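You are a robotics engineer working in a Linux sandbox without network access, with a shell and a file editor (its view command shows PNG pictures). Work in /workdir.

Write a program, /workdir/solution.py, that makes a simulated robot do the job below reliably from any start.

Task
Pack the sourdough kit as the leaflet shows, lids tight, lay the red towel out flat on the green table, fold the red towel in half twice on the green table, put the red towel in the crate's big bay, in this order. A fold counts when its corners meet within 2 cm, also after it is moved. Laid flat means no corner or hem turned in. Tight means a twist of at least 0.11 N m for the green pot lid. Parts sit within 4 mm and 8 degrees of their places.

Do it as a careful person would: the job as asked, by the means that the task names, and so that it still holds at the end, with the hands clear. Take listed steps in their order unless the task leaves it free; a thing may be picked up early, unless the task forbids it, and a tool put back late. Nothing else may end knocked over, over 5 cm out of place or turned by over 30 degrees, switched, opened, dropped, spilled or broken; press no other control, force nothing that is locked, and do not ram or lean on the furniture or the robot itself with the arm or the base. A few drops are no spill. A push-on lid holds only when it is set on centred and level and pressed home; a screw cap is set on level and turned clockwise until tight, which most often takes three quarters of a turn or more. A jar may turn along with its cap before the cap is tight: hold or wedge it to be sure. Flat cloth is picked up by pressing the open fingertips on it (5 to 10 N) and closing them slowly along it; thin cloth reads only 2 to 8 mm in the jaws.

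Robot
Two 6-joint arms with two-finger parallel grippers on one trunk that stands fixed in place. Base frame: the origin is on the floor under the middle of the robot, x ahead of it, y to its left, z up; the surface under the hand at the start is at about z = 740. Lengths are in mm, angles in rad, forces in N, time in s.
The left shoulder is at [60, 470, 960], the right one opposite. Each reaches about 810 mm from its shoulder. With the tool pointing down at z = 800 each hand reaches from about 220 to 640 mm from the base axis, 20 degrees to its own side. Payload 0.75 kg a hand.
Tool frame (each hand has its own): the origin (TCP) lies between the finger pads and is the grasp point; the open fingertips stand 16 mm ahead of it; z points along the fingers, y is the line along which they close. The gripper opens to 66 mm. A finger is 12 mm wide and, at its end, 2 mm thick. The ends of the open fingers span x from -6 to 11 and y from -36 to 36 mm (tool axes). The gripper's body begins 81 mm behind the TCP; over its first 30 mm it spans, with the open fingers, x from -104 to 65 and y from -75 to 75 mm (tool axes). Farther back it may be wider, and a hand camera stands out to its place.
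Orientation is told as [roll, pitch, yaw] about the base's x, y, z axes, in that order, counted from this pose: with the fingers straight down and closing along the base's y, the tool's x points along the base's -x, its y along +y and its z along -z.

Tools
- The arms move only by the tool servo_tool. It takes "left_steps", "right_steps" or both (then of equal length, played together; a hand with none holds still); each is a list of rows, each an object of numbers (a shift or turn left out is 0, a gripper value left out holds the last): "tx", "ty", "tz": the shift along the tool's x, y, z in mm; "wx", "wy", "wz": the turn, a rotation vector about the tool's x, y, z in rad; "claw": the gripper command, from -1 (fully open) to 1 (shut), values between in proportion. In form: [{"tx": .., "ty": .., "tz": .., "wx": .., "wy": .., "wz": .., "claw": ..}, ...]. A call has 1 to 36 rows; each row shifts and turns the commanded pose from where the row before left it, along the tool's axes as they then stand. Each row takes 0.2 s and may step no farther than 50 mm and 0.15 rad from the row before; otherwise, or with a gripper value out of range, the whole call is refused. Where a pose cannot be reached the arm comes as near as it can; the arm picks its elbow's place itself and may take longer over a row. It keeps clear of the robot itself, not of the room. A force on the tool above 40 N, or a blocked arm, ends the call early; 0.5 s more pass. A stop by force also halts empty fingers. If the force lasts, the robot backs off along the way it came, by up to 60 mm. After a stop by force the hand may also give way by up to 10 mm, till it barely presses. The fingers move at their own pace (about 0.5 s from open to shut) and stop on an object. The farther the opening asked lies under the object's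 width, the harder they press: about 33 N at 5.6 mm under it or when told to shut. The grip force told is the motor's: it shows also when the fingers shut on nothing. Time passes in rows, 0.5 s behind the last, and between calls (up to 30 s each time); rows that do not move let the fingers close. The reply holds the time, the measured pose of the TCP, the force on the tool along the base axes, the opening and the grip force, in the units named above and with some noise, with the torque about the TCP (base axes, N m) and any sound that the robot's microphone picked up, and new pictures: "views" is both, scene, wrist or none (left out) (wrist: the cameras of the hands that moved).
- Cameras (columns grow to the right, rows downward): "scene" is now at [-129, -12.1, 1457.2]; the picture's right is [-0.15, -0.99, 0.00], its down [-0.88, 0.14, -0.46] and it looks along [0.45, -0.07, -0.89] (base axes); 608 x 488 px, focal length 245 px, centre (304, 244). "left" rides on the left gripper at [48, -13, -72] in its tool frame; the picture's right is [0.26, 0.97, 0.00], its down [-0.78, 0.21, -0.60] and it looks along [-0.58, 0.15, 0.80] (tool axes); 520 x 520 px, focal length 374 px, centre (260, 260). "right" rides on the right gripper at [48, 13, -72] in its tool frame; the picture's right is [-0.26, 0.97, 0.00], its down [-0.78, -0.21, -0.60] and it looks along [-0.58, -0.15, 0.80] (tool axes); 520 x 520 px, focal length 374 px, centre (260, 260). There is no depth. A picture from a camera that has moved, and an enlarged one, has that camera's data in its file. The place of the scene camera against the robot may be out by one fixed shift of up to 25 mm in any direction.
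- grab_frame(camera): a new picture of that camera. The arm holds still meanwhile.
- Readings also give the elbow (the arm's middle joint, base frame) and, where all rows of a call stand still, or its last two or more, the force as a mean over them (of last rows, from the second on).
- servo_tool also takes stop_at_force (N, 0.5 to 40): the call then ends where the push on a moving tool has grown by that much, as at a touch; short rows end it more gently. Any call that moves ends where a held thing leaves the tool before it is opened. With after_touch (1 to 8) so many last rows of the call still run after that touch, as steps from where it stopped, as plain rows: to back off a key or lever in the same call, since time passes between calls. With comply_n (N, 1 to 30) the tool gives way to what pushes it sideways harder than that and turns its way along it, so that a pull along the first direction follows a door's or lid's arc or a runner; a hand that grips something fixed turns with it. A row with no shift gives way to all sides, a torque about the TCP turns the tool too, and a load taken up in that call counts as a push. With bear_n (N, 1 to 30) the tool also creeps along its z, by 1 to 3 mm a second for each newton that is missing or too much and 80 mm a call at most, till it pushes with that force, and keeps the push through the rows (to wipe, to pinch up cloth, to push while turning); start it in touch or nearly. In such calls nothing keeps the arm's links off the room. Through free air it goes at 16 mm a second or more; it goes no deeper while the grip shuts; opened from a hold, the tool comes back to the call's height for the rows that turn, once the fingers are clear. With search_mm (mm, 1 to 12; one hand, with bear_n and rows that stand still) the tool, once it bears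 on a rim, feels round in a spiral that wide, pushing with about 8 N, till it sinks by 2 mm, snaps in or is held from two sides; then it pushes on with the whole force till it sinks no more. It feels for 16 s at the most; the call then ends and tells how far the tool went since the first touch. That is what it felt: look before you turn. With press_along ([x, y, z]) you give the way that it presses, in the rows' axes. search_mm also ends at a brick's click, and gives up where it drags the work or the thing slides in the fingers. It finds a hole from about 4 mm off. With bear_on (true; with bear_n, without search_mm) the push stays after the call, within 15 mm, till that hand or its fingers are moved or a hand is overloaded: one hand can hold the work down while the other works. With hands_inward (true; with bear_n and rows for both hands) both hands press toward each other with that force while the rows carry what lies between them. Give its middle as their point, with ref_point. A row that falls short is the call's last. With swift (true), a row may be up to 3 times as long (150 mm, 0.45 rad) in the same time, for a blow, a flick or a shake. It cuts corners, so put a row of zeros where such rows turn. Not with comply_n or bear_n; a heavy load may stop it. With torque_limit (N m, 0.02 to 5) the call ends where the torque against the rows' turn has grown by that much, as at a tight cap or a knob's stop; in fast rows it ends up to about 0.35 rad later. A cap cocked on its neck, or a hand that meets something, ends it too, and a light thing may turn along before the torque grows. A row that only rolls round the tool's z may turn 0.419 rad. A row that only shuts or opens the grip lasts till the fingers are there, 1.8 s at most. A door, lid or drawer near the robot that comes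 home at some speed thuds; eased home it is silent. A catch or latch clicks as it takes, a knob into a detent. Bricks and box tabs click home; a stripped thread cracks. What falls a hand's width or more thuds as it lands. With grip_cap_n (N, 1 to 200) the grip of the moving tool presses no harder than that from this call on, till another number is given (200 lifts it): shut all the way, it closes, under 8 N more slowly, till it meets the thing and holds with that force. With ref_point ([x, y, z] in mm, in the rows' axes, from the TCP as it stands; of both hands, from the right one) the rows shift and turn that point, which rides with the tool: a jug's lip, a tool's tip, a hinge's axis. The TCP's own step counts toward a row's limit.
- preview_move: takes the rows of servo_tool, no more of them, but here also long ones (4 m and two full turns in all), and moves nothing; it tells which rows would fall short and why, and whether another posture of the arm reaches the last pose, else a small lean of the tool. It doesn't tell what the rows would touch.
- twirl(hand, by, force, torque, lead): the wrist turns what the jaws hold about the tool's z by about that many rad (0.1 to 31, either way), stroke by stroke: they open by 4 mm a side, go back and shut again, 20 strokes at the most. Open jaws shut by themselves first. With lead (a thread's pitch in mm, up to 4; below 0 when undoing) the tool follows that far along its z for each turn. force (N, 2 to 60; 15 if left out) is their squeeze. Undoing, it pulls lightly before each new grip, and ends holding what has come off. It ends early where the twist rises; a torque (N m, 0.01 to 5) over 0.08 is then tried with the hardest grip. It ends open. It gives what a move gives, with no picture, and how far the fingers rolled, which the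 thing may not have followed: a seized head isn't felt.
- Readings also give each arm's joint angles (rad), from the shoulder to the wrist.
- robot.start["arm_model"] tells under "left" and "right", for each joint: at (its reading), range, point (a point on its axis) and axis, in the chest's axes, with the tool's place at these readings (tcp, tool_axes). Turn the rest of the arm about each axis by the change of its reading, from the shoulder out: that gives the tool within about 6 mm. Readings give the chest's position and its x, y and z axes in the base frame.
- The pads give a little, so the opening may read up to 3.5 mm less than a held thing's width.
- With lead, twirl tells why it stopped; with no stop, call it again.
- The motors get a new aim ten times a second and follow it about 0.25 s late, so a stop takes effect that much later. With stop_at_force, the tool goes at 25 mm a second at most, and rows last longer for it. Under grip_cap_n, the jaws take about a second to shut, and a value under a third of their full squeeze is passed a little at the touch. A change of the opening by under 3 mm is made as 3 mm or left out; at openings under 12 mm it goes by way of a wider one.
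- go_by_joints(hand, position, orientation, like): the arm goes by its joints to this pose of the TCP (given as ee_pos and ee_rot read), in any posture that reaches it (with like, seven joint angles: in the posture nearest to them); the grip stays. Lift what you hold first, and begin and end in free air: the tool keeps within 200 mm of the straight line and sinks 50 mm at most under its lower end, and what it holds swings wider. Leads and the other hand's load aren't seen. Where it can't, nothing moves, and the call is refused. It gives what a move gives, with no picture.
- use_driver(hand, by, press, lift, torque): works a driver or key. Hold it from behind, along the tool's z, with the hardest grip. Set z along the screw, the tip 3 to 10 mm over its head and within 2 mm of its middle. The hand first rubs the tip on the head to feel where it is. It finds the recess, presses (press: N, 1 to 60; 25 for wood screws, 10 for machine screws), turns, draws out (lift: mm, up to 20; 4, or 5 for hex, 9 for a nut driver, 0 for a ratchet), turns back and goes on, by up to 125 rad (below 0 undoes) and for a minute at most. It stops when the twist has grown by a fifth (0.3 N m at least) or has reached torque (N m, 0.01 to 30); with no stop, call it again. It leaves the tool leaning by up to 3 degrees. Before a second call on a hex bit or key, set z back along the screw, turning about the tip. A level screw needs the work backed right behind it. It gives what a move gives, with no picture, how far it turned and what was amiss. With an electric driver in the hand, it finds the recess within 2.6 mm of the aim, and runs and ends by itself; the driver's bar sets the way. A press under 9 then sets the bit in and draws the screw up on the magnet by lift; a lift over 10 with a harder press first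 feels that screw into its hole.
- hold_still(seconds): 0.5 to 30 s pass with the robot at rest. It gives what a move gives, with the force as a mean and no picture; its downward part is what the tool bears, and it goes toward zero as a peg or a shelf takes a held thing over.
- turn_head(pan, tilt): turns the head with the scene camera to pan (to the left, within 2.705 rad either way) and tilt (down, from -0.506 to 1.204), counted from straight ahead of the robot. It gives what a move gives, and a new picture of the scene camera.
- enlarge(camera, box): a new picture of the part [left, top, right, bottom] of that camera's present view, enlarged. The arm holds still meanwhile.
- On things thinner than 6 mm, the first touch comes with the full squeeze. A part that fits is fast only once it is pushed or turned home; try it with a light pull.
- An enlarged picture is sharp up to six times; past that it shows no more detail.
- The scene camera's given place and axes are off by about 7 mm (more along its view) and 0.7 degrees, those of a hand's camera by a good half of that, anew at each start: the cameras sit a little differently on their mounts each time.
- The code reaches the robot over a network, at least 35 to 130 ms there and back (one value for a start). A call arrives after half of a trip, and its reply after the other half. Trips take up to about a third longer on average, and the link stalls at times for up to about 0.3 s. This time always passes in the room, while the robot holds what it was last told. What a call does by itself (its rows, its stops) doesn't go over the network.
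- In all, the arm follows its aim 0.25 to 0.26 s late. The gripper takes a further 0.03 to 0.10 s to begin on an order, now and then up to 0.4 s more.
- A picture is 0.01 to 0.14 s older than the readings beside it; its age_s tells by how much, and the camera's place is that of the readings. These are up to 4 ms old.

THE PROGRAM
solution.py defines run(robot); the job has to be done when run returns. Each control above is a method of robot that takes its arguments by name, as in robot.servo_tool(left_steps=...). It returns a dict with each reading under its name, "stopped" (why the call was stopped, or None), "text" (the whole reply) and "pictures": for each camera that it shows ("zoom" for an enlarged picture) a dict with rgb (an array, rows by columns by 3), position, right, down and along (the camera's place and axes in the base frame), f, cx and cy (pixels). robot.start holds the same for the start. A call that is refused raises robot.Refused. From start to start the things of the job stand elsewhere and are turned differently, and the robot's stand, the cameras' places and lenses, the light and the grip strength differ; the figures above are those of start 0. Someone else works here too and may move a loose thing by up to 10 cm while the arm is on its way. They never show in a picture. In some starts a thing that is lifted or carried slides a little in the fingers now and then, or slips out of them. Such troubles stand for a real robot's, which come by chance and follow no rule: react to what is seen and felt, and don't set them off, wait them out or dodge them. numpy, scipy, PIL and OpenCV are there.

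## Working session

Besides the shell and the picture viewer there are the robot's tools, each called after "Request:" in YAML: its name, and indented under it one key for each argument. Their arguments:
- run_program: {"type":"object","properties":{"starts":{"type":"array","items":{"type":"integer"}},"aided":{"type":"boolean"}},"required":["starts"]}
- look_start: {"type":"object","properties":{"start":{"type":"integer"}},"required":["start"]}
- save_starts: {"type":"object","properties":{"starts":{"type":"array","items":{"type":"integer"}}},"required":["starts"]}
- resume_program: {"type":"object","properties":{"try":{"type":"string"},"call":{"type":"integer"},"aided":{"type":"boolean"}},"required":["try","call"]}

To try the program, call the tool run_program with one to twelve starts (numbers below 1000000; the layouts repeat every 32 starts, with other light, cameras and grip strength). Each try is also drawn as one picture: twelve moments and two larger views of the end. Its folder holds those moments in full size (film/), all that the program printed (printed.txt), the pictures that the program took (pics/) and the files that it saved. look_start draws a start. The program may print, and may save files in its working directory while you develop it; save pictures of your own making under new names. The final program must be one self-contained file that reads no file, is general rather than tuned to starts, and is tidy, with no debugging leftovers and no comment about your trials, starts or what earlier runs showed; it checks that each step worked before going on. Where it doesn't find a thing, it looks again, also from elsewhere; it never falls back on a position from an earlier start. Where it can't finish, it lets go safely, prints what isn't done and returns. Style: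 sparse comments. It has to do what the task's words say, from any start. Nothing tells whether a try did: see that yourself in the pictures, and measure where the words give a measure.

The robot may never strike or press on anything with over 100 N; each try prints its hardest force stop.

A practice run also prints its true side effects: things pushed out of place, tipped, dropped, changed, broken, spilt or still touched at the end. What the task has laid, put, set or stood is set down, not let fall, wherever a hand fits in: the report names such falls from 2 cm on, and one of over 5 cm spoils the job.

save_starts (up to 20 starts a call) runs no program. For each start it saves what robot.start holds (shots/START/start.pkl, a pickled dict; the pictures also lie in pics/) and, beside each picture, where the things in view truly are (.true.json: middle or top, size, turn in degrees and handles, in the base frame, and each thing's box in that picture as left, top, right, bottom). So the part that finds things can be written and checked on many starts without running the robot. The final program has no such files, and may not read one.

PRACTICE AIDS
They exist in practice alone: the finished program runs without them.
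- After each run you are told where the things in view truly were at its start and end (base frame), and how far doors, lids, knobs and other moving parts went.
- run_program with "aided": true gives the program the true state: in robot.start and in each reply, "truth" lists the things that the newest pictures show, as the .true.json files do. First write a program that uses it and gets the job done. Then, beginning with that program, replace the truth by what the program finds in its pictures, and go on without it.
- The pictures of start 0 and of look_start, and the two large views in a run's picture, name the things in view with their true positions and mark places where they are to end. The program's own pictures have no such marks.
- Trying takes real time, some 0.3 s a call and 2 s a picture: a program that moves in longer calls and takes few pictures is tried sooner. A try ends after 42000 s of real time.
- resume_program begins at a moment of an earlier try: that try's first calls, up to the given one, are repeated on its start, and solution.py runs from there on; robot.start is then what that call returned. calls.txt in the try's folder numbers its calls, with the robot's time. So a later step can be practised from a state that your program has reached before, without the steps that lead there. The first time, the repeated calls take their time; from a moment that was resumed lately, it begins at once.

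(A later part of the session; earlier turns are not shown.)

```bash
cd /workdir && cat src/50_scene.py
```

```text
# ---------------------------------------------------------------- what is on the table

POTS = (('green', 52, 62), ('yellow', 47, 56), ('purple', 42, 50), ('blue', 37, 44))
CELL = 4.0
GRID = np.stack(np.meshgrid(np.arange(140, 1080, CELL), np.arange(-920, 800, CELL), TABLE, indexing='ij'), -1)[:, :, 0]
STILL = spread(.4, .4, 0, 0, 0, .1)
LOOSE = spread(12, 12, 0, 0, 0, 8)
HALF_TURN = pose(R=spin(np.pi * Z))


def disk(radius):
    return cv2.getStructuringElement(cv2.MORPH_ELLIPSE, (2 * radius + 1,) * 2)


def morph(mask, operation, radius):
    return cv2.morphologyEx(np.uint8(mask), operation, disk(radius)) > 0


def cells(points):
    return np.clip(np.rint((points[..., :2] - GRID[0, 0, :2]) / CELL), 0, np.array(GRID.shape[:2]) - 1).astype(np.int32)


def footprint(points):
    hull = cv2.convexHull(cells(points)[:, ::-1].copy())
    return cv2.fillConvexPoly(np.zeros(GRID.shape[:2], np.float32), hull, 1.0)


class Scene:
    """The things on the table, as last seen."""

    def __init__(self, rig):
        self.rig = rig
        self.table, self.crate = Table(), Crate()
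        self.pots, self.lids = [], []
        for (tint, width, height), (x, y, _) in zip(POTS, Crate.HOLES):
            r = width / 2
            self.pots.append(Thing(tint + ' pot', tint, [drum(r + .1, .4, height - 14), drum(r - 2.6, 20, height - 1.3)],
                                   [((0, 0, height), r - 4.6)], pose([x, y, Crate.FLOOR])))
            self.lids.append(Thing(tint + ' lid', tint, [drum(r + .85, 0, 14.5)],
                                   seat=pose([x, y, Crate.FLOOR + height - 11])))
        self.brush = Thing('brush', 'wood', [drum(18.3, .4, 22), drum(19, 22, 31.5), drum(12.5, 42, 53.5)],
                           seat=pose([*Crate.HOLES[4][:2], Crate.FLOOR]))
        self.scraper = Thing('scraper', 'white', [block((-40, -2, 0), (40, 2, 60))],
                             seat=pose(Crate.SLOT + Crate.FLOOR * Z))
        self.rest = Thing('scraper rest', 'wood', [block((-40, -20, 0), (40, 20, 6)), block((-36, -7, 6), (36, 7, 18))])
        self.rest.width, self.rest.turns = 14, 1
        self.parts = [self.scraper, self.brush] + self.pots + self.lids
        self.packed = []
        self.towel = self.leaflet = self.home = None

    @property
    def known(self):
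        return [thing for thing in [self.crate, self.rest] + self.parts if thing.T is not None]

    def on_table(self, points, margin=0.0):
        return (np.abs(carry(inverse(self.table.T), points)[..., :2]) < self.table.solids[0][1][:2] - margin).all(-1)

    def overview(self):
        low, high, _ = self.table.solids[0]
        corners = [[x, y, z] for x, z in ((low[0] - 15, 0), (high[0], 45)) for y in (low[1] - 20, high[1] + 20)]
        return self.rig.overview(carry(self.table.T, corners), 1080)

    def find_table(self, pan, nod):
        """Finds the table and the crate, and from their edges the scene camera's true pose."""
        self.rig.face(pan, nod)
        head = self.rig.head
        patches = blobs(morph(sample(head.tint('table'), head.project(GRID)) > 0.5, cv2.MORPH_OPEN, 3), 10000)
        if not patches:
            raise Trouble('the green table is not in view')
        low, high = np.percentile(GRID[patches[0]], (0.5, 99.5), axis=0)
        self.table.T = standing([high[0] - 345, (low[1] + high[1]) / 2])
        view = self.overview()
        doubt, free = spread(1, 1, 20, 1.5, 1.5, 1.5), spread(80, 80, 0, 0, 0, 0)
        align(view, {self.table: free}, (), doubt, (40, 30, 20, 10, 6, 3), head.T)
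        self.find_crate(view)
        align(view, {self.table: free, self.crate: LOOSE}, [self.crate], doubt, (4, 2, 2), head.T)
        head.T = view.T
        return view

    def best_place(self, view, thing, guesses, reach=24):
        """Tries the guessed poses and leaves the thing at the best; returns how well it fits there."""
        options = []
        others = self.known
        for thing.T in guesses:
            score, shift = match(view, [(thing.tint, trace(view, thing, others))], reach)
            middle = thing.middle
            options.append((score, shifted(thing.T, view.onto(view.project(middle) + shift, middle[2]) - middle)))
        fits = []
        for score, thing.T in sorted(options, key=lambda option: -option[0])[:4]:
            found = align(view, {thing: LOOSE}, others)[0][thing]
            if thing is self.crate:
                fits.append(((score + found) / 2, thing.T))
            else:
                found = align(view, {thing: LOOSE}, others, reaches=(2, 2), any_edge=True)[0][thing]
                fits.append(((score + 3 * found) / 4 * overlap(view, thing, others), thing.T))
        score, thing.T = max(fits, key=first, default=(0, None))
        return score

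    def find_crate(self, view):
        warm = (np.abs(view.chroma - np.float32([.28, -.42])) < (.21, .32)).all(2).astype(np.float32)
        plan = (sample(warm, view.project(GRID + 18 * Z)) > 0.5) & self.on_table(GRID)
        guesses = []
        for patch in blobs(morph(ndimage.binary_fill_holes(plan), cv2.MORPH_OPEN, 4), 2000)[:1]:
            centre, (a, b), angle = cv2.minAreaRect(np.float32(GRID[patch][:, :2]))
            guesses = [standing(centre, (angle + 90 * (a > b) + half + more) * DEG)
                       for half in (0, 180) for more in (-4, -2, 0, 2, 4)]
        if self.crate.T is not None:
            guesses.append(self.crate.T)
        if self.best_place(view, self.crate, guesses) < 0.35:
            raise Trouble('the crate is not in view')
        self.follow_crate()

    def follow_crate(self):
        for part in self.packed:
            part.T = self.crate.T @ part.seat

    def ground(self, point):
        """The height of what lies under the point."""
        x, y, _ = carry(inverse(self.crate.T), point)
        if abs(x) < 126 and abs(y) < 195:
            return TABLE + (Crate.DECK if y < -65 else Crate.FLOOR)
        return TABLE + 3 * (self.towel[tuple(cells(point))] > 30)

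    def postures(self, view, part, pixel, fallen):
        """The poses in which the part may stand or lie where that pixel shows it."""
        rise = part.width / 2 if fallen else part.height / 2 + 6 * (part is self.scraper and not part.was_held)
        z = TABLE + Crate.DECK
        for _ in range(2):
            z = min(z, self.ground(view.onto(pixel, z + rise)))
        middle = view.onto(pixel, z + rise)
        if not self.on_table(middle) or any(norm(other.middle - middle) < 30 for other in self.known
                                            if other.tint == part.tint and other is not self.crate):
            return []
        yaws = range(-180, 0, 15) if not part.is_round else range(0, 360, 20) if fallen else [0]
        return [part.posed(middle, yaw * DEG, fallen) for yaw in yaws]

    def find_part(self, view, part, pixels=None, trust=0.1):
        """Looks for the part where it was, and standing or lying at the pixels or at any patch of its tint."""
        options = [({'wood': 0.48, 'white': 0.33}.get(part.tint, 0.24), None)]
        if pixels is None:
            marked = morph(view.tint(part.tint) > 0.5, cv2.MORPH_OPEN, 1)
            sizes, centres = cv2.connectedComponentsWithStats(np.uint8(marked))[2:]
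            pixels = centres[(sizes[:, 4] > 120) & (sizes[:, 4] < 15000)]
        if part.T is not None:
            options.append((self.best_place(view, part, [part.T], 30) + trust, part.T))
        for fallen in (False, True)[:1 + (part.height > 20)]:
            part.T = None
            guesses = [T for pixel in pixels for T in self.postures(view, part, pixel, fallen)]
            if part.was_held and part in self.parts and not fallen:
                guesses.append(self.crate.T @ part.seat)
            options.append((self.best_place(view, part, guesses) - fallen * (0.04 if part.was_held else 0.15), part.T))
        log('  find', part.name, [round(float(o[0]), 2) for o in options[1:]])  #DBG
        part.T = max(options, key=first)[1]

    def find_rest(self, view):
        """Its home is where it last stood with the scraper in it."""
        blade, before = self.scraper.T, self.rest.T
        if blade is not None and not self.scraper.was_held and tilt(blade) < 0.5:
            self.rest.T = self.home = shifted(blade, -6 * Z)
        elif before is not None:
            self.find_part(view, self.rest)
            found = before if self.rest.T is None else self.rest.T
            self.rest.T = found if found[:3, 0] @ before[:3, 0] > 0 else found @ HALF_TURN

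    def find_clutter(self, view):
        """Estimates the heights of the towel and of the leaflet, which leans away from its foot."""
        inside = self.on_table(GRID, 12)
        self.towel = np.zeros(GRID.shape[:2], np.float32)
        red = (sample(view.tint('red'), view.project(GRID + 12 * Z)) > 0.5) & inside
        for patch in blobs(morph(red, cv2.MORPH_CLOSE, 4), 300):
            self.towel[patch] = np.minimum(15 + 1.5 * CELL * ndimage.distance_transform_edt(patch), 60)[patch]
        self.leaflet = np.zeros_like(self.towel)
        white = (sample(view.tint('white'), view.project(GRID)) > 0.5) & inside
        for patch in blobs(morph(morph(white, cv2.MORPH_CLOSE, 1), cv2.MORPH_OPEN, 2), 1200):
            behind = np.cumsum(footprint(GRID[patch]), axis=0) * CELL
            self.leaflet = np.maximum(self.leaflet, np.minimum(2.8 * behind, 280), dtype=np.float32)

    def check_seat(self, view, part):
        """Takes a part off the packed ones if it clearly lies somewhere else."""
        self.find_part(view, part, trust=0.35)
        if part.T is not None and norm(part.middle - carry(self.crate.T @ part.seat, part.height / 2 * Z)) > 35:
            log('UNPACKED', part.name)  #DBG
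            self.packed.remove(part)
        self.follow_crate()

    def look_around(self):
        """A picture of the table that shows the crate, with the head turned anew if need be."""
        if self.table.T is not None:
            with contextlib.suppress(Trouble):
                view = self.overview()
                self.find_crate(view)
                return view
        for pan, nod in ((0.0, 0.85), (-0.25, 0.95), (0.25, 0.75)):
            with contextlib.suppress(Trouble):
                return self.find_table(pan, nod)
        raise Trouble('the green table with the crate is nowhere to be seen')

    def survey(self, handled=None):
        """Looks at the whole table with the arms out of the way."""
        self.rig.park()
        view = self.look_around()
        self.find_clutter(view)
        if handled in self.packed:
            self.check_seat(view, handled)
        wanted = [part for part in self.pots + self.lids + [self.brush, self.scraper] if part not in self.packed]
        for part in wanted:
            self.find_part(view, part)
        align(view, {part: LOOSE for part in wanted if part.T is not None}, self.known)
        self.find_rest(view)
        show('survey', view, self.known + [self.table], self.known)  #DBG

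    def search(self):
        """Looks for the parts that the scene camera misses through the hands' cameras."""
        for (x, y), arm in itertools.product(((300, 330), (270, 60), (480, 220), (480, 520)), self.rig.arms):
            missing = [part for part in self.parts if part.T is None]
            if not missing:
                return
            spot = np.array([x, arm.sign * y, 1030])
            self.rig.park([other for other in self.rig.arms if other is not arm])
            arm.go(reaching(arm, spot, downward(arm.radial(spot))), rest=2)
            view = arm.picture()
            Fingers(arm.width).mask(view)
            view.T = arm.tool @ arm.mount
            for part in missing:
                self.find_part(view, part)
            show('search', view, self.known, self.known)  #DBG

    def sight(self, arm, target=None, view=None):
        """Looks through the hand's camera: places what it holds and the target, and learns the arm's errors.

        Returns the share of each thing's outline that was seen."""
        view = view or arm.picture()
        view.T = arm.mount
        Fingers(arm.width).mask(view)
        held = self.check_hold(arm, view) if arm.load and arm.load.is_round else 0
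        expected, slopes = arm.camera_model()
        doubt = slopes @ arm.doubt @ slopes.T + spread(.3, .3, .3, .08, .08, .08)
        others = self.known
        marks = [thing for thing in others if all(a.load is not thing for a in self.rig.arms)]
        view.T, reaches = expected, (6, 4, 2.5, 2)
        if np.trace(doubt[3:, 3:]) > (0.8 * DEG) ** 2 or np.trace(doubt[:3, :3]) > 4 ** 2:
            aim(view, marks, others, 88, range(-9, 10, 3))
            aim(view, marks, others, 16, range(-2, 3))
            reaches = (20, 14, 10, 8) + reaches
        elif target is self.crate or target is self.rest:
            self.best_place(view, target, [target.T], 30)
        elif target is not None:
            self.find_part(view, target, [view.project(target.middle)])
            if target.T is None:
                show('lost', view)  #DBG
                raise Trouble(f'the {target.name} is no longer where it was')
        loose = {thing: LOOSE if thing is target else spread(1.5, 1.5, 1, 1, 1, .1) if thing in self.packed else STILL
                 for thing in marks}
        found, left = align(view, {**loose, self.table: spread(.4, .4, .3, 0, 0, .03)}, others, doubt, reaches, expected)
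        change = gap(expected, view.T)
        if max(found.values()) > 0.6 and change @ np.linalg.solve(doubt, change) < 40:
            gain = arm.doubt @ slopes.T @ np.linalg.inv(doubt)
            arm.errors += gain @ change
            arm.doubt -= gain @ (doubt - left) @ gain.T
            arm.doubt[6:9, 6:9] += 0.02 * np.eye(3)
        log('  sight', arm.side, tw(change), 'chi %.1f' % (change @ np.linalg.solve(doubt, change)), 'held %.2f' % held, {t.name: round(float(f), 1) for t, f in found.items() if f > 0 or t is target})  #DBG
        if arm.load:
            arm.load.T, found[arm.load] = arm.tool @ arm.hold, held
        if target is not None:
            seen = arm.tool @ arm.mount @ inverse(view.T) @ target.T
            target.T = shifted(target.T, (seen[:3, 3] - target.foot) * (1, 1, 0))
        show(arm.side, view, others + [self.table], others)  #DBG
        self.follow_crate()
        return found

    def check_hold(self, arm, view):
        """Finds how a round part sits in the fingers, where it may have slid or pivoted."""
        part, fits = arm.load, []
        pivoted = [pose(PAD, spin(angle * DEG * Y)) @ pose(-PAD) @ arm.hold for angle in range(-24, 25, 3)]
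        for poses in ([arm.hold], pivoted):
            slide(view, part, poses, np.array([[x, 0, z] for x in range(-8, 9) for z in range(-8, 11)]))
            found = align(view, {part: spread(2, 1, 2, 2, 3, 1)}, reaches=(7, 5, 3, 2, 2), any_edge=True)[0][part]
            fits.append((found, part.T))
        found, hold = max(fits, key=first)
        part.T = hold; log('  hold', part.name, '%.2f' % found, tw(gap(arm.hold, part.T)), '%.2f %.2f' % (fits[0][0], fits[1][0])); show('hold', view, [part])  #DBG
        if found > 0.6:
            arm.hold = hold
        part.T = arm.tool @ arm.hold
        return found

    def follow_moved_crate(self):
        """Finds the crate again near its last place, while an arm may hide some of it."""
        guesses = [self.crate.T @ pose(R=spin(angle * DEG * Z)) for angle in range(-30, 31, 3)]
        if self.best_place(self.overview(), self.crate, guesses, 120) < 0.3:
            raise Trouble('the crate is not in view')
        self.follow_crate()

    def check_blade(self, arm):
        """Finds from the scene camera how the scraper sits in the fingers; tells whether enough of it shows."""
        part, fits = arm.load, []
        part.T = arm.tool @ arm.hold
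        view = self.rig.overview(part.middle + [[-20, -20, -20], [20, 20, 20]], 1400)
        axes = np.kron(np.eye(2), part.T[:3, :3])
        for angle in range(-30, 31, 10):
            part.T = arm.tool @ pose(PAD, spin(angle * DEG * Y)) @ pose(-PAD) @ arm.hold
            found = align(view, {part: axes @ spread(6, .3, 6, .1, 8, .1) @ axes.T}, reaches=(20, 14, 9, 6, 4, 2.5))[0][part]
            fits.append((found - abs(angle) / 250, inverse(arm.tool) @ part.T))
        found, hold = max(fits, key=first)
        part.T = arm.tool @ hold; log('  blade', '%.2f' % found, tw(gap(arm.hold, hold))); show('blade', view, [part])  #DBG
        if found > 0.35:
            arm.hold = hold
        part.T = arm.tool @ arm.hold
        truth(part)  #DBG
        return found > 0.35

    def calibrate(self):
        """Shows each hand's camera the things on its side from several poses."""
        parts = np.mean([part.foot for part in self.parts if part.T is not None], 0)
        marks = {self.rig.left: parts, self.rig.right: carry(self.crate.T, -80 * Y)}
        stations = []
        for turn, lean, back, z in ((0, 0, 150, 1010), (-60, 0, 120, 930), (0, 28, 190, 920), (60, 0, 120, 930)):
            goals = {}
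            for arm, mark in marks.items():
                yaw = arm.radial(mark) + turn * DEG
                spot = (mark - back * heading(yaw) - arm.shoulder)[:2]
                spot = arm.shoulder[:2] + unit(spot) * np.clip(norm(spot), 240 + 3 * lean, 430)
                goals[arm] = pose([*spot, z], downward(bearing(mark[:2] - spot + 40 * heading(yaw)[:2]), lean * DEG))
            self.rig.go(goals, rest=2)
            stations.append((self.rig.reply, {arm: arm.picture() for arm in marks}))
        for arm in marks:
            arm.find_mount([views[arm] for _, views in stations])
        for self.rig.reply, views in stations:
            for arm, view in views.items():
                self.sight(arm, view=view)
```

```bash
cd /workdir && grep -n "def " src/60_kit.py | head -60; sed -n '/def place_crate/,$p' src/60_kit.py; sed -n '/^class Crate/,/^class Table/p' src/20_view.py; cat dev/x2_028.py | cut -c1-240
```

```text
10:def holding(part, lean):
17:def holding_blade(lean):
23:def holding_flat(lean, end):
29:def dragged(C, point, by):
38:    def __init__(self, rig, scene):
41:    def seat(self, part):
44:    def relief(self, part):
48:    def holds(self, part, source, target):
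59:    def transfer(self, relief, arm, part, *places):
71:    def free_spots(self, relief, room, count=40):
83:    def waypoints(self, relief, part):
95:    def next_hop(self, part):
112:    def take(self, arm, part, hold):
139:    def clasp(self, arm, part):
152:    def release(self, arm, away=40 * Z):
159:    def over_spot(self, relief, arm, spot):
163:    def put_down(self, arm, spot):
180:    def over_seat(self, arm, height):
200:    def insert(self, arm):
217:    def push(self, arm, forces):
229:    def press_lid(self, arm):
246:    def regrip_lid(self, arm, part):
258:    def screw_lid(self, arm):
278:    def blade_hold(self):
283:    def hand_over(self, giver, taker, hold):
305:    def pass_scraper(self):
316:    def slot_in(self, arm):
340:    def feel_blade(self, arm):
354:    def reach_gap(self, C):
359:    def shortfall(self, C):
364:    def crate_is_handy(self):
367:    def plan_drag(self, shortfall, base):
392:    def drag_crate(self, shortfall, base=0.9 * CRATE_CORNERS):
411:    def place_crate(self, places):
413:        def shortfall(C):
430:    def push_crate_aside(self):
436:    def fetch_crate(self):
440:    def move_rest(self, places, is_done):
458:    def set_rest_aside(self):
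465:    def put_rest_back(self):
469:    def fetch(self, part):
483:    def advance(self, part):
500:    def let_go(self):
513:    def pack(self):
    def place_crate(self, places):
        """Drags the crate till it stands at one of these places, each given by x, y and yaw."""
        def shortfall(C):
            beyond = max(norm((carry(C, Crate.BAY) - self.rig.right.shoulder)[:2]) - 540, 0)
            return beyond + np.hypot(norm(goals[:, :2] - C[:2, 3], axis=1), 230 * wrap(goals[:, 2] - bearing(C[:3, 0]))).min()

        goals = np.array([place for place in places if self.scene.on_table(carry(standing(place, place[2]), CRATE_BASE), 8).all()])
        for tolerance in range(18, 44, 2):
            if shortfall(self.scene.crate.T) < tolerance:
                return
            try:
                self.drag_crate(shortfall, CRATE_BASE)
            except Trouble as trouble:
                log('TROUBLE', trouble)  #DBG
                self.let_go()
            self.scene.survey()
            truth(self.scene.crate)  #DBG
        raise Trouble('the crate does not go where it is needed')

    def push_crate_aside(self):
        """Makes room for the towel, with the bay toward it and within reach."""
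        limit = max(self.scene.table.foot[1] - 245, -210)
        self.place_crate([(x, y - carry(standing((0, 0), yaw), CRATE_CORNERS)[:, 1].max(), yaw)
                          for x in range(455, 560, 15) for y in limit - np.arange(0, 70, 15) for yaw in np.arange(-9, 28, 3) * DEG])

    def fetch_crate(self):
        """Brings the bay where both hands reach it, with the pots to its right."""
        self.place_crate([(395 + 2.3 * slant, -229, slant * DEG) for slant in range(4, 19, 2)])

    def move_rest(self, places, is_done):
        rest, arm = self.scene.rest, self.rig.left
        for _ in range(6):
            if rest.T is None or is_done(rest.T):
                return
            try:
                relief = self.relief(rest)
                options = [(*self.transfer(relief, arm, rest, rest.T, place), place) for place in places]
                _, hold, place = min(options, key=lambda option: option[0] - option[2][:3, 3] @ ASIDE)
                if self.take(arm, rest, hold):
                    self.put_down(arm, place)
            except Trouble as trouble:
                log('TROUBLE', trouble)  #DBG
                self.let_go()
            self.scene.survey()
            truth(rest)  #DBG
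        raise Trouble('the scraper rest cannot be moved')

    def set_rest_aside(self):
        """Takes the scraper's rest out of the towel's way."""
        near, left, _ = carry(self.scene.table.T, [-350, 600, 0])
        corner = np.array([max(near + 55, 295), min(left - 32, 500), TABLE])
        places = [standing(corner + (x, -22 * abs(np.sin(yaw)), 0), yaw) for x in (0, 70, 140) for yaw in np.arange(8) * np.pi / 4]
        self.move_rest(places, lambda T: T[:3, 3] @ ASIDE > min(corner @ ASIDE - 30, 240))

    def put_rest_back(self):
        home = self.scene.home
        self.move_rest([home], lambda T: norm(gap(home, T)[:3]) < 15 and norm(gap(home, T)[3:]) < 10 * DEG)

    def fetch(self, part):
        """Gets the part into the right hand, by way of the table where one hand cannot do it."""
        for _ in range(8):
            if part is self.scene.scraper:
                if self.pass_scraper():
                    return
                continue
            arm, hold, spot = self.next_hop(part)
            if self.take(arm, part, hold):
                if spot is None:
                    return
                self.put_down(arm, spot)
        raise Trouble(f'the {part.name} cannot be brought to its seat')

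    def advance(self, part):
        arm, lids = self.rig.right, self.scene.lids
        if part is self.scene.scraper:
            self.fetch(part)
            self.slot_in(arm)
            self.feel_blade(arm)
        elif part in lids or norm(part.foot - self.seat(part)[:3, 3]) > 4:
            self.fetch(part)
            self.rig.sounds = ''
            self.insert(arm)
            finish = self.screw_lid if part is lids[0] else self.press_lid if part in lids else self.release
            finish(arm)
        log('DONE', part.name)  #DBG
        seated(self, part)  #DBG
        self.scene.packed.append(part)
        self.scene.follow_crate()

    def let_go(self):
        """Sets down whatever the hands hold, and lifts them clear."""
        for arm in sorted(self.rig.arms, key=lambda arm: bool(arm.load)):
            if arm.load:
                relief = Relief(self.scene, arm.load)
                spots = list(self.free_spots(relief, arm.load.radius + 14))
                spots += [arm.load.posed(spot[:3, 3] + arm.load.width / 2 * Z, yaw, True) for spot in spots for yaw in range(6)]
                with contextlib.suppress(Trouble, ValueError):
                    self.put_down(arm, min(spots, key=lambda T: self.over_spot(relief, arm, T)[0] + 99 * tilt(T)))
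            if arm.load or arm.tool[2, 3] < 860:
                self.release(arm)
            self.rig.park([arm])

    def pack(self):
        scene, drags = self.scene, 0
        for _ in range(len(scene.parts) + 20):
            part = next((part for part in scene.parts if part not in scene.packed), None)
            if part is None:
                return
            try:
                scene.search()
                if part.T is None:
                    raise Trouble(f'the {part.name} is nowhere to be seen')
                if drags < 5 and not self.crate_is_handy():
                    drags += 1
                    self.drag_crate(self.shortfall)
                else:
                    self.advance(part)
            except Trouble as trouble:
                log('TROUBLE', trouble)  #DBG
                self.let_go()
            scene.survey(part)
            truth(part); truth(scene.crate)  #DBG
        raise Trouble('not packed: ' + ', '.join(part.name for part in scene.parts if part not in scene.packed))
class Crate(Thing):
    DECK, FLOOR = 23.0, 5.0
    HOLES = ((-78, -161, 27.3), (0, -161, 24.85), (78, -161, 22.4), (78, -95, 19.9), (-82, -95, 20.4))
    SLOT = np.array([0, -93.0, 0])
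    BAY = np.array([0, 62.0, FLOOR])

    def __init__(self):
        solids = [block((-126, -195, 0), (126, -65, self.DECK)), block((-126, 190, 0), (126, 195, 36)),
                  block((-126, -65, 0), (-121, 195, 36)), block((121, -65, 0), (126, 195, 36))]
        super().__init__('crate', 'wood', solids, [((x, y, self.DECK), r) for x, y, r in self.HOLES])

    def contour(self, eye, step):
        edges = super().contour(eye, step)
        inside = (np.abs(edges[:, 0, :2]) < (125, 194)).all(1)
        edges[inside, 0, 2] = np.maximum(edges[inside, 0, 2], self.FLOOR)
        return edges

    def markings(self, step):
        slot = self.SLOT + self.DECK * Z
        sides = [line(slot + side * across - along, slot + side * across + along, -side * unit(across), step)
                 for across, along in ((3.05 * Y, 40 * X), (41.3 * X, 2 * Y)) for side in (-1, 1)]
        return super().markings(step) + sides


class Table(Thing):
DROPS = {0: {'brush': ('free', 50, ''), 'green pot': ('bay', 0, 'right'), 'yellow lid': ('table', 0, '')},
         5: {'scraper': ('free', 0, ''), 'purple pot': ('free', 50, '')},
         13: {'yellow pot': ('towel', 0, ''), 'blue pot': ('deck', 0, 'right')},
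         20: {'brush': ('bay', 50, 'right'), 'green pot': ('free', 50, '')}}
def run(robot):
    rig = Rig(robot); s = Scene(rig); p, f = Packer(rig, s), Folder(rig, s)
    n = identify(robot.start); DBG.update(cap=125 * 60, drops=DROPS.get(n, {}), gape=50.0 if n in (10, 24, 14, 5, 13) else 66.0); log('START', n, DBG['gape'])
    try:
        s.survey(); gauge(s); s.calibrate()
        if n in (1, 10, 19, 24, 25, 14): s.parts, s.pots, s.lids, p.set_rest_aside = [], [], [], lambda: None
        else:
            if not attempt(p.pack): attempt(p.let_go); s.parts = list(s.packed)
            log('PACKED', [t.name for t in s.packed], 'real %.0f' % (_time.time() - DBG['t0'])); checkpoint(s, 'packed')
        for k in range(3):
            log('TOWEL', attempt(lambda: put_towel_away(s, p, f)), 'real %.0f' % (_time.time() - DBG['t0']))
            if _time.time() - DBG['t0'] > DBG['cap'] - 1500: break
        attempt(p.put_rest_back)
    except Cap: log('CAP')
```

```bash
cd /workdir && export OMP_NUM_THREADS=1; cat dev/t57.py; python3 dev/t57.py 031 | cut -c1-200 | head -90
```

```text
import glob,re,os,sys,numpy as np
np.set_printoptions(precision=0,suppress=True,linewidth=200)
for d in sorted(sum([glob.glob('runs/%s_start*'%p) for p in sys.argv[1:]],[])):
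    f=d+'/out.txt'
    if not os.path.exists(f): continue
    last=None; look=None; order=None
    for l in open(f):
        if ' look ' in l: look=l
        if ' pinch ' in l: pin=l
        if 'CLOTH' not in l: continue
        tag=l.split('CLOTH')[1].split('[[')[0].strip(); C=np.array(eval(l[l.index('[['):l.index(']]')+2]),float)
        if np.ptp(C,axis=0).max()>75 or (last is not None and np.abs(C-last).max()<2): continue
        last=C; a=np.radians(-15); o=C.mean(0); extra=''
        if not tag:
            Q=np.array(eval(look[look.index('[['):look.index(']]')+2]),float); v=Q[2]-Q[3]+Q[1]-Q[0]; a=np.arctan2(v[1],v[0]); o=np.r_[Q[3],0]; extra=look.split('look')[1].split('[[')[0]
        R=np.array([[np.cos(a),np.sin(a)],[-np.sin(a),np.cos(a)]]); P=(C-o)[:,:2]@R.T
        print(d[5:],l.split()[0],'%-6s'%tag,'along',P[:,0],'lat',P[:,1],'z',C[:,2]-740,'max %.0f'%np.linalg.norm(C[:,None]-C,axis=2).max(),'top',l.split(']]')[1].split()[1],extra)
031_start34 1097 lifted along [ 20.  -2. -10.  -9.] lat [-9. -4.  3. 10.] z [63. 57. 57. 60.] max 35 top 998.0 
031_start34 1101 hung   along [ 23.   0. -11. -13.] lat [ 2. -8. -2.  9.] z [22. 15. 13. 22.] max 37 top 955.0 
031_start34 1103 laid   along [  8.   6.  -2. -12.] lat [11. -6. -8.  2.] z [4. 1. 1. 1.] max 23 top 772.0 
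031_start34 1108        along [183. 187. 178. 166.] lat [25.  7.  4. 13.] z [4. 1. 1. 1.] max 22 top 767.0  area 0.257 flaw 19.6 [169.1 206.8 194.5 193.4] 
031_start34 1117        along [185. 189. 181. 168.] lat [27.  8.  6. 14.] z [4. 2. 1. 1.] max 22 top 767.0  area 0.256 flaw 18.8 [169.2 207.7 192.8 191. ] 
031_start34 1124 ploughed along [ 1.  0.  2. -3.] lat [13. -6. -8.  1.] z [8. 3. 1. 1.] max 22 top 771.0 
031_start34 1130 ploughed along [  6.   7.   0. -13.] lat [11. -6. -7.  2.] z [5. 2. 1. 1.] max 21 top 767.0 
031_start34 1135        along [184. 188. 181. 168.] lat [26.  8.  6. 14.] z [2. 1. 1. 1.] max 21 top 767.0  area 0.255 flaw 18.6 [170.2 206.7 191.6 191.5] 
031_start34 1177 hung   along [ 18.   5.   5. -27.] lat [16. -4. -6. -5.] z [23. 18. 12. 34.] max 51 top 954.0 
031_start34 1179 laid   along [  4.  11.  13. -28.] lat [ 14.  -1.  -2. -10.] z [9. 7. 6. 6.] max 42 top 775.0 
031_start34 1190        along [197. 202. 205. 163.] lat [12. -2. -4.  5.] z [8. 7. 6. 6.] max 43 top 776.0  area 0.259 flaw 19.5 [185.9 196.1 177.8 205.1] 
031_start34 1199        along [197. 208. 209. 166.] lat [13. -2. -4.  6.] z [8. 7. 6. 6.] max 44 top 776.0  area 0.257 flaw 17.4 [184.9 192.7 177.7 208.6] 
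031_start34 1206 ploughed along [  0.   6.  11. -17.] lat [11. -3. -3. -4.] z [18.  7.  6.  8.] max 28 top 776.0 
031_start34 1212 ploughed along [ -3.  10.  14. -22.] lat [ 2. -0.  0. -2.] z [ 6. 11.  9.  7.] max 37 top 776.0 
031_start34 1217        along [184. 198. 200. 164.] lat [ 1. -2. -6.  6.] z [6. 7. 6. 6.] max 38 top 776.0  area 0.253 flaw 18.8 [186.1 194.7 174.7 202.4] 
031_start34 1314        along [178. 195. 196. 157.] lat [ 6.  2. -2. 12.] z [6. 7. 6. 6.] max 41 top 777.0  area 0.266 flaw 21.3 [194.1 195.2 181.2 207.3] 
031_start44 825 lifted along [-13. -17.  22.   8.] lat [  8.  21. -21.  -7.] z [54. 57. 59. 56.] max 58 top 991.0 
031_start44 829 hung   along [ -8. -32.  30.  10.] lat [-2. -0.  1.  2.] z [11. 19. 19. 14.] max 62 top 951.0 
031_start44 831 laid   along [  6. -32.  14.  12.] lat [-3. -6.  6.  3.] z [1. 1. 7. 1.] max 47 top 766.0 
031_start44 836        along [205. 166. 199. 211.] lat [-3. -8. 18.  3.] z [1. 1. 7. 1.] max 46 top 768.0  area 0.266 flaw 15.0 [178.6 200.1 189.9 204.5] 
031_start44 844        along [209. 170. 202. 215.] lat [-0. -5. 21.  5.] z [1. 1. 7. 1.] max 46 top 768.0  area 0.264 flaw 15.2 [177.5 197.9 189.6 205.9] 
031_start44 850 ploughed along [  9. -23.   7.   7.] lat [-5. -9. 15. -1.] z [ 1.  1. 13.  1.] max 40 top 767.0 
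031_start44 856 ploughed along [  9. -29.   4.  16.] lat [-5. -9. 15. -1.] z [1. 1. 6. 3.] max 45 top 767.0 
031_start44 861        along [207. 170. 201. 214.] lat [-1. -6. 20.  3.] z [1. 1. 3. 1.] max 45 top 767.0  area 0.262 flaw 15.6 [178.9 199.5 188.  203.6] 
031_start48 1057 lifted along [  5.  18. -14.  -9.] lat [ -9. -22.  21.  10.] z [56. 64. 62. 63.] max 53 top 996.0 
031_start48 1062 hung   along [ 17.  19. -25. -10.] lat [-7.  1.  3.  3.] z [15. 23. 18. 23.] max 44 top 952.0 
031_start48 1064 laid   along [ 11.  16. -20.  -8.] lat [-3. -2.  5. -1.] z [2. 2. 1. 3.] max 37 top 770.0 
031_start48 1069        along [192. 192. 161. 174.] lat [-22. -21. -10. -16.] z [3. 5. 1. 3.] max 33 top 772.0  area 0.252 flaw 12.2 [174.1 192.9 188.6 193.5] 
031_start48 1077        along [195. 196. 166. 178.] lat [-20. -21.  -9. -14.] z [2. 3. 1. 3.] max 32 top 773.0  area 0.250 flaw 12.8 [174.5 190.8 186.7 193.1] 
031_start48 1083 ploughed along [ 3.  3. -6.  1.] lat [-4. -6.  8.  1.] z [2. 7. 1. 4.] max 18 top 773.0 
031_start48 1089 ploughed along [ 10.  10. -16.  -5.] lat [-4. -2.  4.  2.] z [1. 3. 1. 2.] max 27 top 773.0 
031_start48 1094        along [195. 194. 167. 178.] lat [-20. -19. -12. -16.] z [1. 2. 1. 3.] max 29 top 773.0  area 0.248 flaw 7.9 [180.2 192.6 181.4 188.6] 
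031_start48 1134 hung   along [ 20.  25. -28. -17.] lat [ -0.   8. -10.   2.] z [19. 30. 23. 32.] max 57 top 960.0 
031_start48 1136 laid   along [  8.   7.  -6. -10.] lat [-1. -1. -3.  5.] z [ 8. 10.  6.  9.] max 19 top 780.0 
031_start48 1147        along [195. 194. 181. 179.] lat [-22. -20. -11.  -6.] z [11. 12.  6.  9.] max 23 top 760.0  area 0.261 flaw 10.0 [177.5 196.2 187.1 203.2] 
031_start48 1155 ploughed along [ 4.  2. -0. -6.] lat [-5. -7.  5.  6.] z [ 7. 13.  6.  9.] max 15 top 771.0 
031_start48 1161 ploughed along [ 9.  7. -7. -9.] lat [-3. -2.  2.  3.] z [21. 23.  6. 11.] max 22 top 768.0 
031_start48 1166        along [193. 192. 178. 177.] lat [-24. -22. -13.  -9.] z [ 9. 11.  6.  8.] max 22 top 761.0  area 0.258 flaw 12.1 [176.8 196.2 186.5 200.7] 
031_start48 1259        along [194. 190. 178. 178.] lat [-23. -22. -11.  -7.] z [10. 12.  6.  8.] max 23 top 761.0  area 0.267 flaw 12.8 [182.4 194.4 189.1 206.1] 
031_start50 1011 lifted along [ -2. -28.  20.   9.] lat [  7.  20. -17. -10.] z [49. 56. 55. 51.] max 61 top 994.0 
031_start50 1016 hung   along [-10. -29.  25.  14.] lat [ 2. -3.  0.  0.] z [ 7. 14. 13.  9.] max 54 top 950.0 
031_start50 1018 laid   along [  6. -29.  14.  10.] lat [  2. -10.   7.   2.] z [1. 1. 7. 2.] max 47 top 769.0 
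031_start50 1023        along [216. 181. 218. 219.] lat [-14. -27.  -8. -14.] z [1. 1. 9. 2.] max 42 top 770.0  area 0.254 flaw 11.4 [175.8 195.6 186.  201. ] 
031_start50 1032        along [216. 182. 219. 219.] lat [-12. -26.  -6. -12.] z [ 1.  1. 10.  2.] max 43 top 771.0  area 0.251 flaw 11.7 [175.4 196.1 185.2 194.9] 
031_start50 1039 ploughed along [  7. -15.   6.   2.] lat [  2. -11.   8.   2.] z [ 1.  1. 10.  3.] max 30 top 771.0 
031_start50 1045 ploughed along [  7. -26.  11.   9.] lat [  1. -10.   6.   3.] z [1. 1. 9. 2.] max 41 top 771.0 
031_start50 1050        along [216. 184. 218. 219.] lat [-12. -25.  -6. -11.] z [ 1.  1. 10.  2.] max 40 top 771.0  area 0.250 flaw 11.1 [176.8 195.4 181.8 197.4] 
031_start50 1112 hung   along [-16. -14.  22.   8.] lat [ -5. -20.  18.   8.] z [14. 52. 19. 17.] max 62 top 947.0 
031_start50 1114 laid   along [  3. -16.   6.   7.] lat [  9. -17.   5.   3.] z [ 6.  6. 16.  8.] max 32 top 771.0 
031_start50 1125        along [200. 171. 199. 201.] lat [ -9. -21. -16. -19.] z [ 6.  6. 18.  7.] max 32 top 765.0  area 0.265 flaw 5.8 [168.5 207.9 196.8 196.3] 
031_start50 1134        along [197. 172. 195. 196.] lat [ -9. -21. -17. -18.] z [ 6.  6. 19.  8.] max 28 top 765.0  area 0.263 flaw 5.6 [167.8 208.6 196.6 193. ] 
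031_start50 1141 ploughed along [ 1. -7.  3.  3.] lat [ 8. -9.  2. -1.] z [ 8.  6. 10.  8.] max 19 top 770.0 
031_start50 1147 ploughed along [  2. -13.   4.   7.] lat [  9. -17.   4.   3.] z [ 6.  6. 18.  7.] max 30 top 765.0 
031_start50 1152        along [196. 169. 198. 197.] lat [-10. -27. -17. -18.] z [ 7.  6. 21.  8.] max 34 top 765.0  area 0.260 flaw 8.3 [167.7 208.7 195.  193.6] 
031_start50 1355        along [195. 166. 196. 196.] lat [ -8. -21. -15. -16.] z [ 6.  6. 19.  7.] max 33 top 765.0  area 0.273 flaw 6.3 [176.1 213.6 196.1 196.4] 
031_start55 922 lifted along [-10. -10.   6.  15.] lat [ 12.   4.  -3. -12.] z [56. 52. 55. 72.] max 38 top 993.0 
031_start55 927 hung   along [-19.  -8.   5.  22.] lat [ 4. -5.  1.  0.] z [22. 12. 13. 31.] max 43 top 952.0 
031_start55 929 laid   along [-23.   8.  12.   3.] lat [ 5. -9. -0.  4.] z [1. 2. 5. 7.] max 36 top 766.0 
031_start55 934        along [187. 217. 222. 214.] lat [ -4. -18. -14.  -9.] z [1. 3. 5. 7.] max 37 top 765.0  area 0.260 flaw 8.4 [177.8 202.6 176.2 205.8] 
031_start55 942        along [190. 220. 225. 216.] lat [ -0. -16. -11.  -6.] z [1. 3. 5. 9.] max 37 top 766.0  area 0.257 flaw 8.1 [176.3 202.  175.2 202.9] 
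031_start55 948 ploughed along [-12.   5.   4.   3.] lat [ 7. -7. -2.  3.] z [1. 2. 5. 6.] max 22 top 768.0 
031_start55 954 ploughed along [-21.   7.  11.   4.] lat [ 9. -8. -3.  2.] z [1. 4. 7. 7.] max 35 top 766.0 
```

```bash
cd /workdir && for d in runs/031_start*; do echo "$d: $(grep -E 'CHECKPOINT|TOWEL|CAP' $d/out.txt | awk '{printf "%s %s %s %s %s %s| ", $2,$3=="CHECKPOINT"?"":$3,$4,$6,$7,$8}')"; done | cut -c1-700
```

```text
runs/031_start34: 933s  packed   | 1097s  aside   | 1304s  flat   | 1365s  fold1   | 1462s  fold2   | 1489s  fetched   | 1570s TOWEL True 5503  | 1686s  aside   | 2413s CAP    | 
runs/031_start35: 830s  packed   | 898s  aside   | 2112s CAP    | 
runs/031_start38: 873s  packed   | 998s  aside   | 2207s  flat   | 2244s CAP    | 
runs/031_start39: 772s  packed   | 868s  aside   | 2131s CAP    | 
runs/031_start41: 904s  packed   | 1027s  aside   | 2241s CAP    | 
runs/031_start44: 673s  packed   | 821s  aside   | 999s  flat   | 1062s  fold1   | 1148s  fold2   | 1200s  fetched   | 1276s TOWEL TROUBLE towel does not| 1408s  aside   | 2147s CAP    | 
runs/031_start48: 1037s  packed   | 1209s  aside   | 1397s  flat   | 1464s  fold1   | 1555s  fold2   | 1582s  fetched   | 1646s TOWEL True 5741  | 1760s  aside   | 2229s  flat   | 2299s TOWEL TROUBLE first fold is| 2329s  aside   | 2464s CAP    | 
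runs/031_start49: 
runs/031_start50: 956s  packed   | 1075s  aside   | 1258s  flat   | 1320s  fold1   | 1412s  fold2   | 1465s  fetched   | 1548s TOWEL True 5342  | 1799s  aside   | 2426s CAP    | 
runs/031_start53: 832s  packed   | 954s  aside   | 1097s  flat   | 1164s  fold1   | 1259s TOWEL TROUBLE second fold is| 1264s  aside   | 2054s CAP    | 
runs/031_start55: 821s  packed   | 913s  aside   | 1118s  flat   | 1182s  fold1   | 1271s  fold2   | 1321s  fetched   | 1400s TOWEL TROUBLE towel does not| 1499s  aside   | 2373s TOWEL TROUBLE towel does not| 2378s  aside   | 2378s TOWEL TROUBLE towel does not| 2383s  aside   | 2383s TOWEL TROUBLE towel does not| 2389s  aside   | 2389s TOWEL TROUBLE towel does not| attempt(lambda: put_towel_away(s, p, 'real %.0f' %| 2394s TOWEL None 8407  | 
runs/031_start61: 1017s  packed   | 1192s  aside   | 2244s  flat   | 2308s TOWEL TROUBLE first fold is| 2336s  aside   | 2441s CAP    | 
```

```bash
cd /workdir && export OMP_NUM_THREADS=1; cat strip.py; ls runs/031_start44/s08[1-3]*.jpg runs/031_start50/s10[0-2]*.jpg runs/031_start55/s09[1-3]*.jpg runs/031_start48/s10[4-6]*.jpg; python3 strip.py 4 480 runs/031_start44/s0825* runs/031_start44/s0829* runs/031_start44/s0831* runs/031_start44/s0836* runs/031_start50/s1011* runs/031_start50/s1016* runs/031_start50/s1018* runs/031_start50/s1023* runs/031_start48/s1057* runs/031_start48/s1062* runs/031_start48/s1064* runs/031_start48/s1069*
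```

```text
import sys,cv2,numpy as np,os
# strip.py cols width files...
cols,w=int(sys.argv[1]),int(sys.argv[2]); h=int(w*.78); T=[]
for f in sys.argv[3:]:
    I=cv2.imread(f); k=min(w/I.shape[1],h/I.shape[0]); I=cv2.resize(I,None,fx=k,fy=k,interpolation=cv2.INTER_AREA)[:h,:w]
    I=cv2.copyMakeBorder(I,0,h-I.shape[0],0,w-I.shape[1],0); cv2.putText(I,f.split('start')[-1][:-4].replace('/s0',' '),(2,12),0,.42,(255,255,255),1); T.append(I)
T+=[0*T[0]]*(-len(T)%cols)
cv2.imwrite('/workdir/v/a.png',np.vstack([np.hstack(T[i:i+cols]) for i in range(0,len(T),cols)]))
runs/031_start44/s0813_look.jpg
runs/031_start44/s0815_look.jpg
runs/031_start44/s0825_lifted.jpg
runs/031_start44/s0829_hung.jpg
runs/031_start44/s0831_laid.jpg
runs/031_start44/s0836_look.jpg
runs/031_start48/s1045_look.jpg
runs/031_start48/s1047_look.jpg
runs/031_start48/s1057_lifted.jpg
runs/031_start48/s1062_hung.jpg
runs/031_start48/s1064_laid.jpg
runs/031_start48/s1069_look.jpg
runs/031_start50/s1011_lifted.jpg
runs/031_start50/s1016_hung.jpg
runs/031_start50/s1018_laid.jpg
runs/031_start50/s1023_look.jpg
runs/031_start55/s0910_look.jpg
runs/031_start55/s0912_look.jpg
runs/031_start55/s0922_lifted.jpg
runs/031_start55/s0927_hung.jpg
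runs/031_start55/s0929_laid.jpg
runs/031_start55/s0934_look.jpg
```

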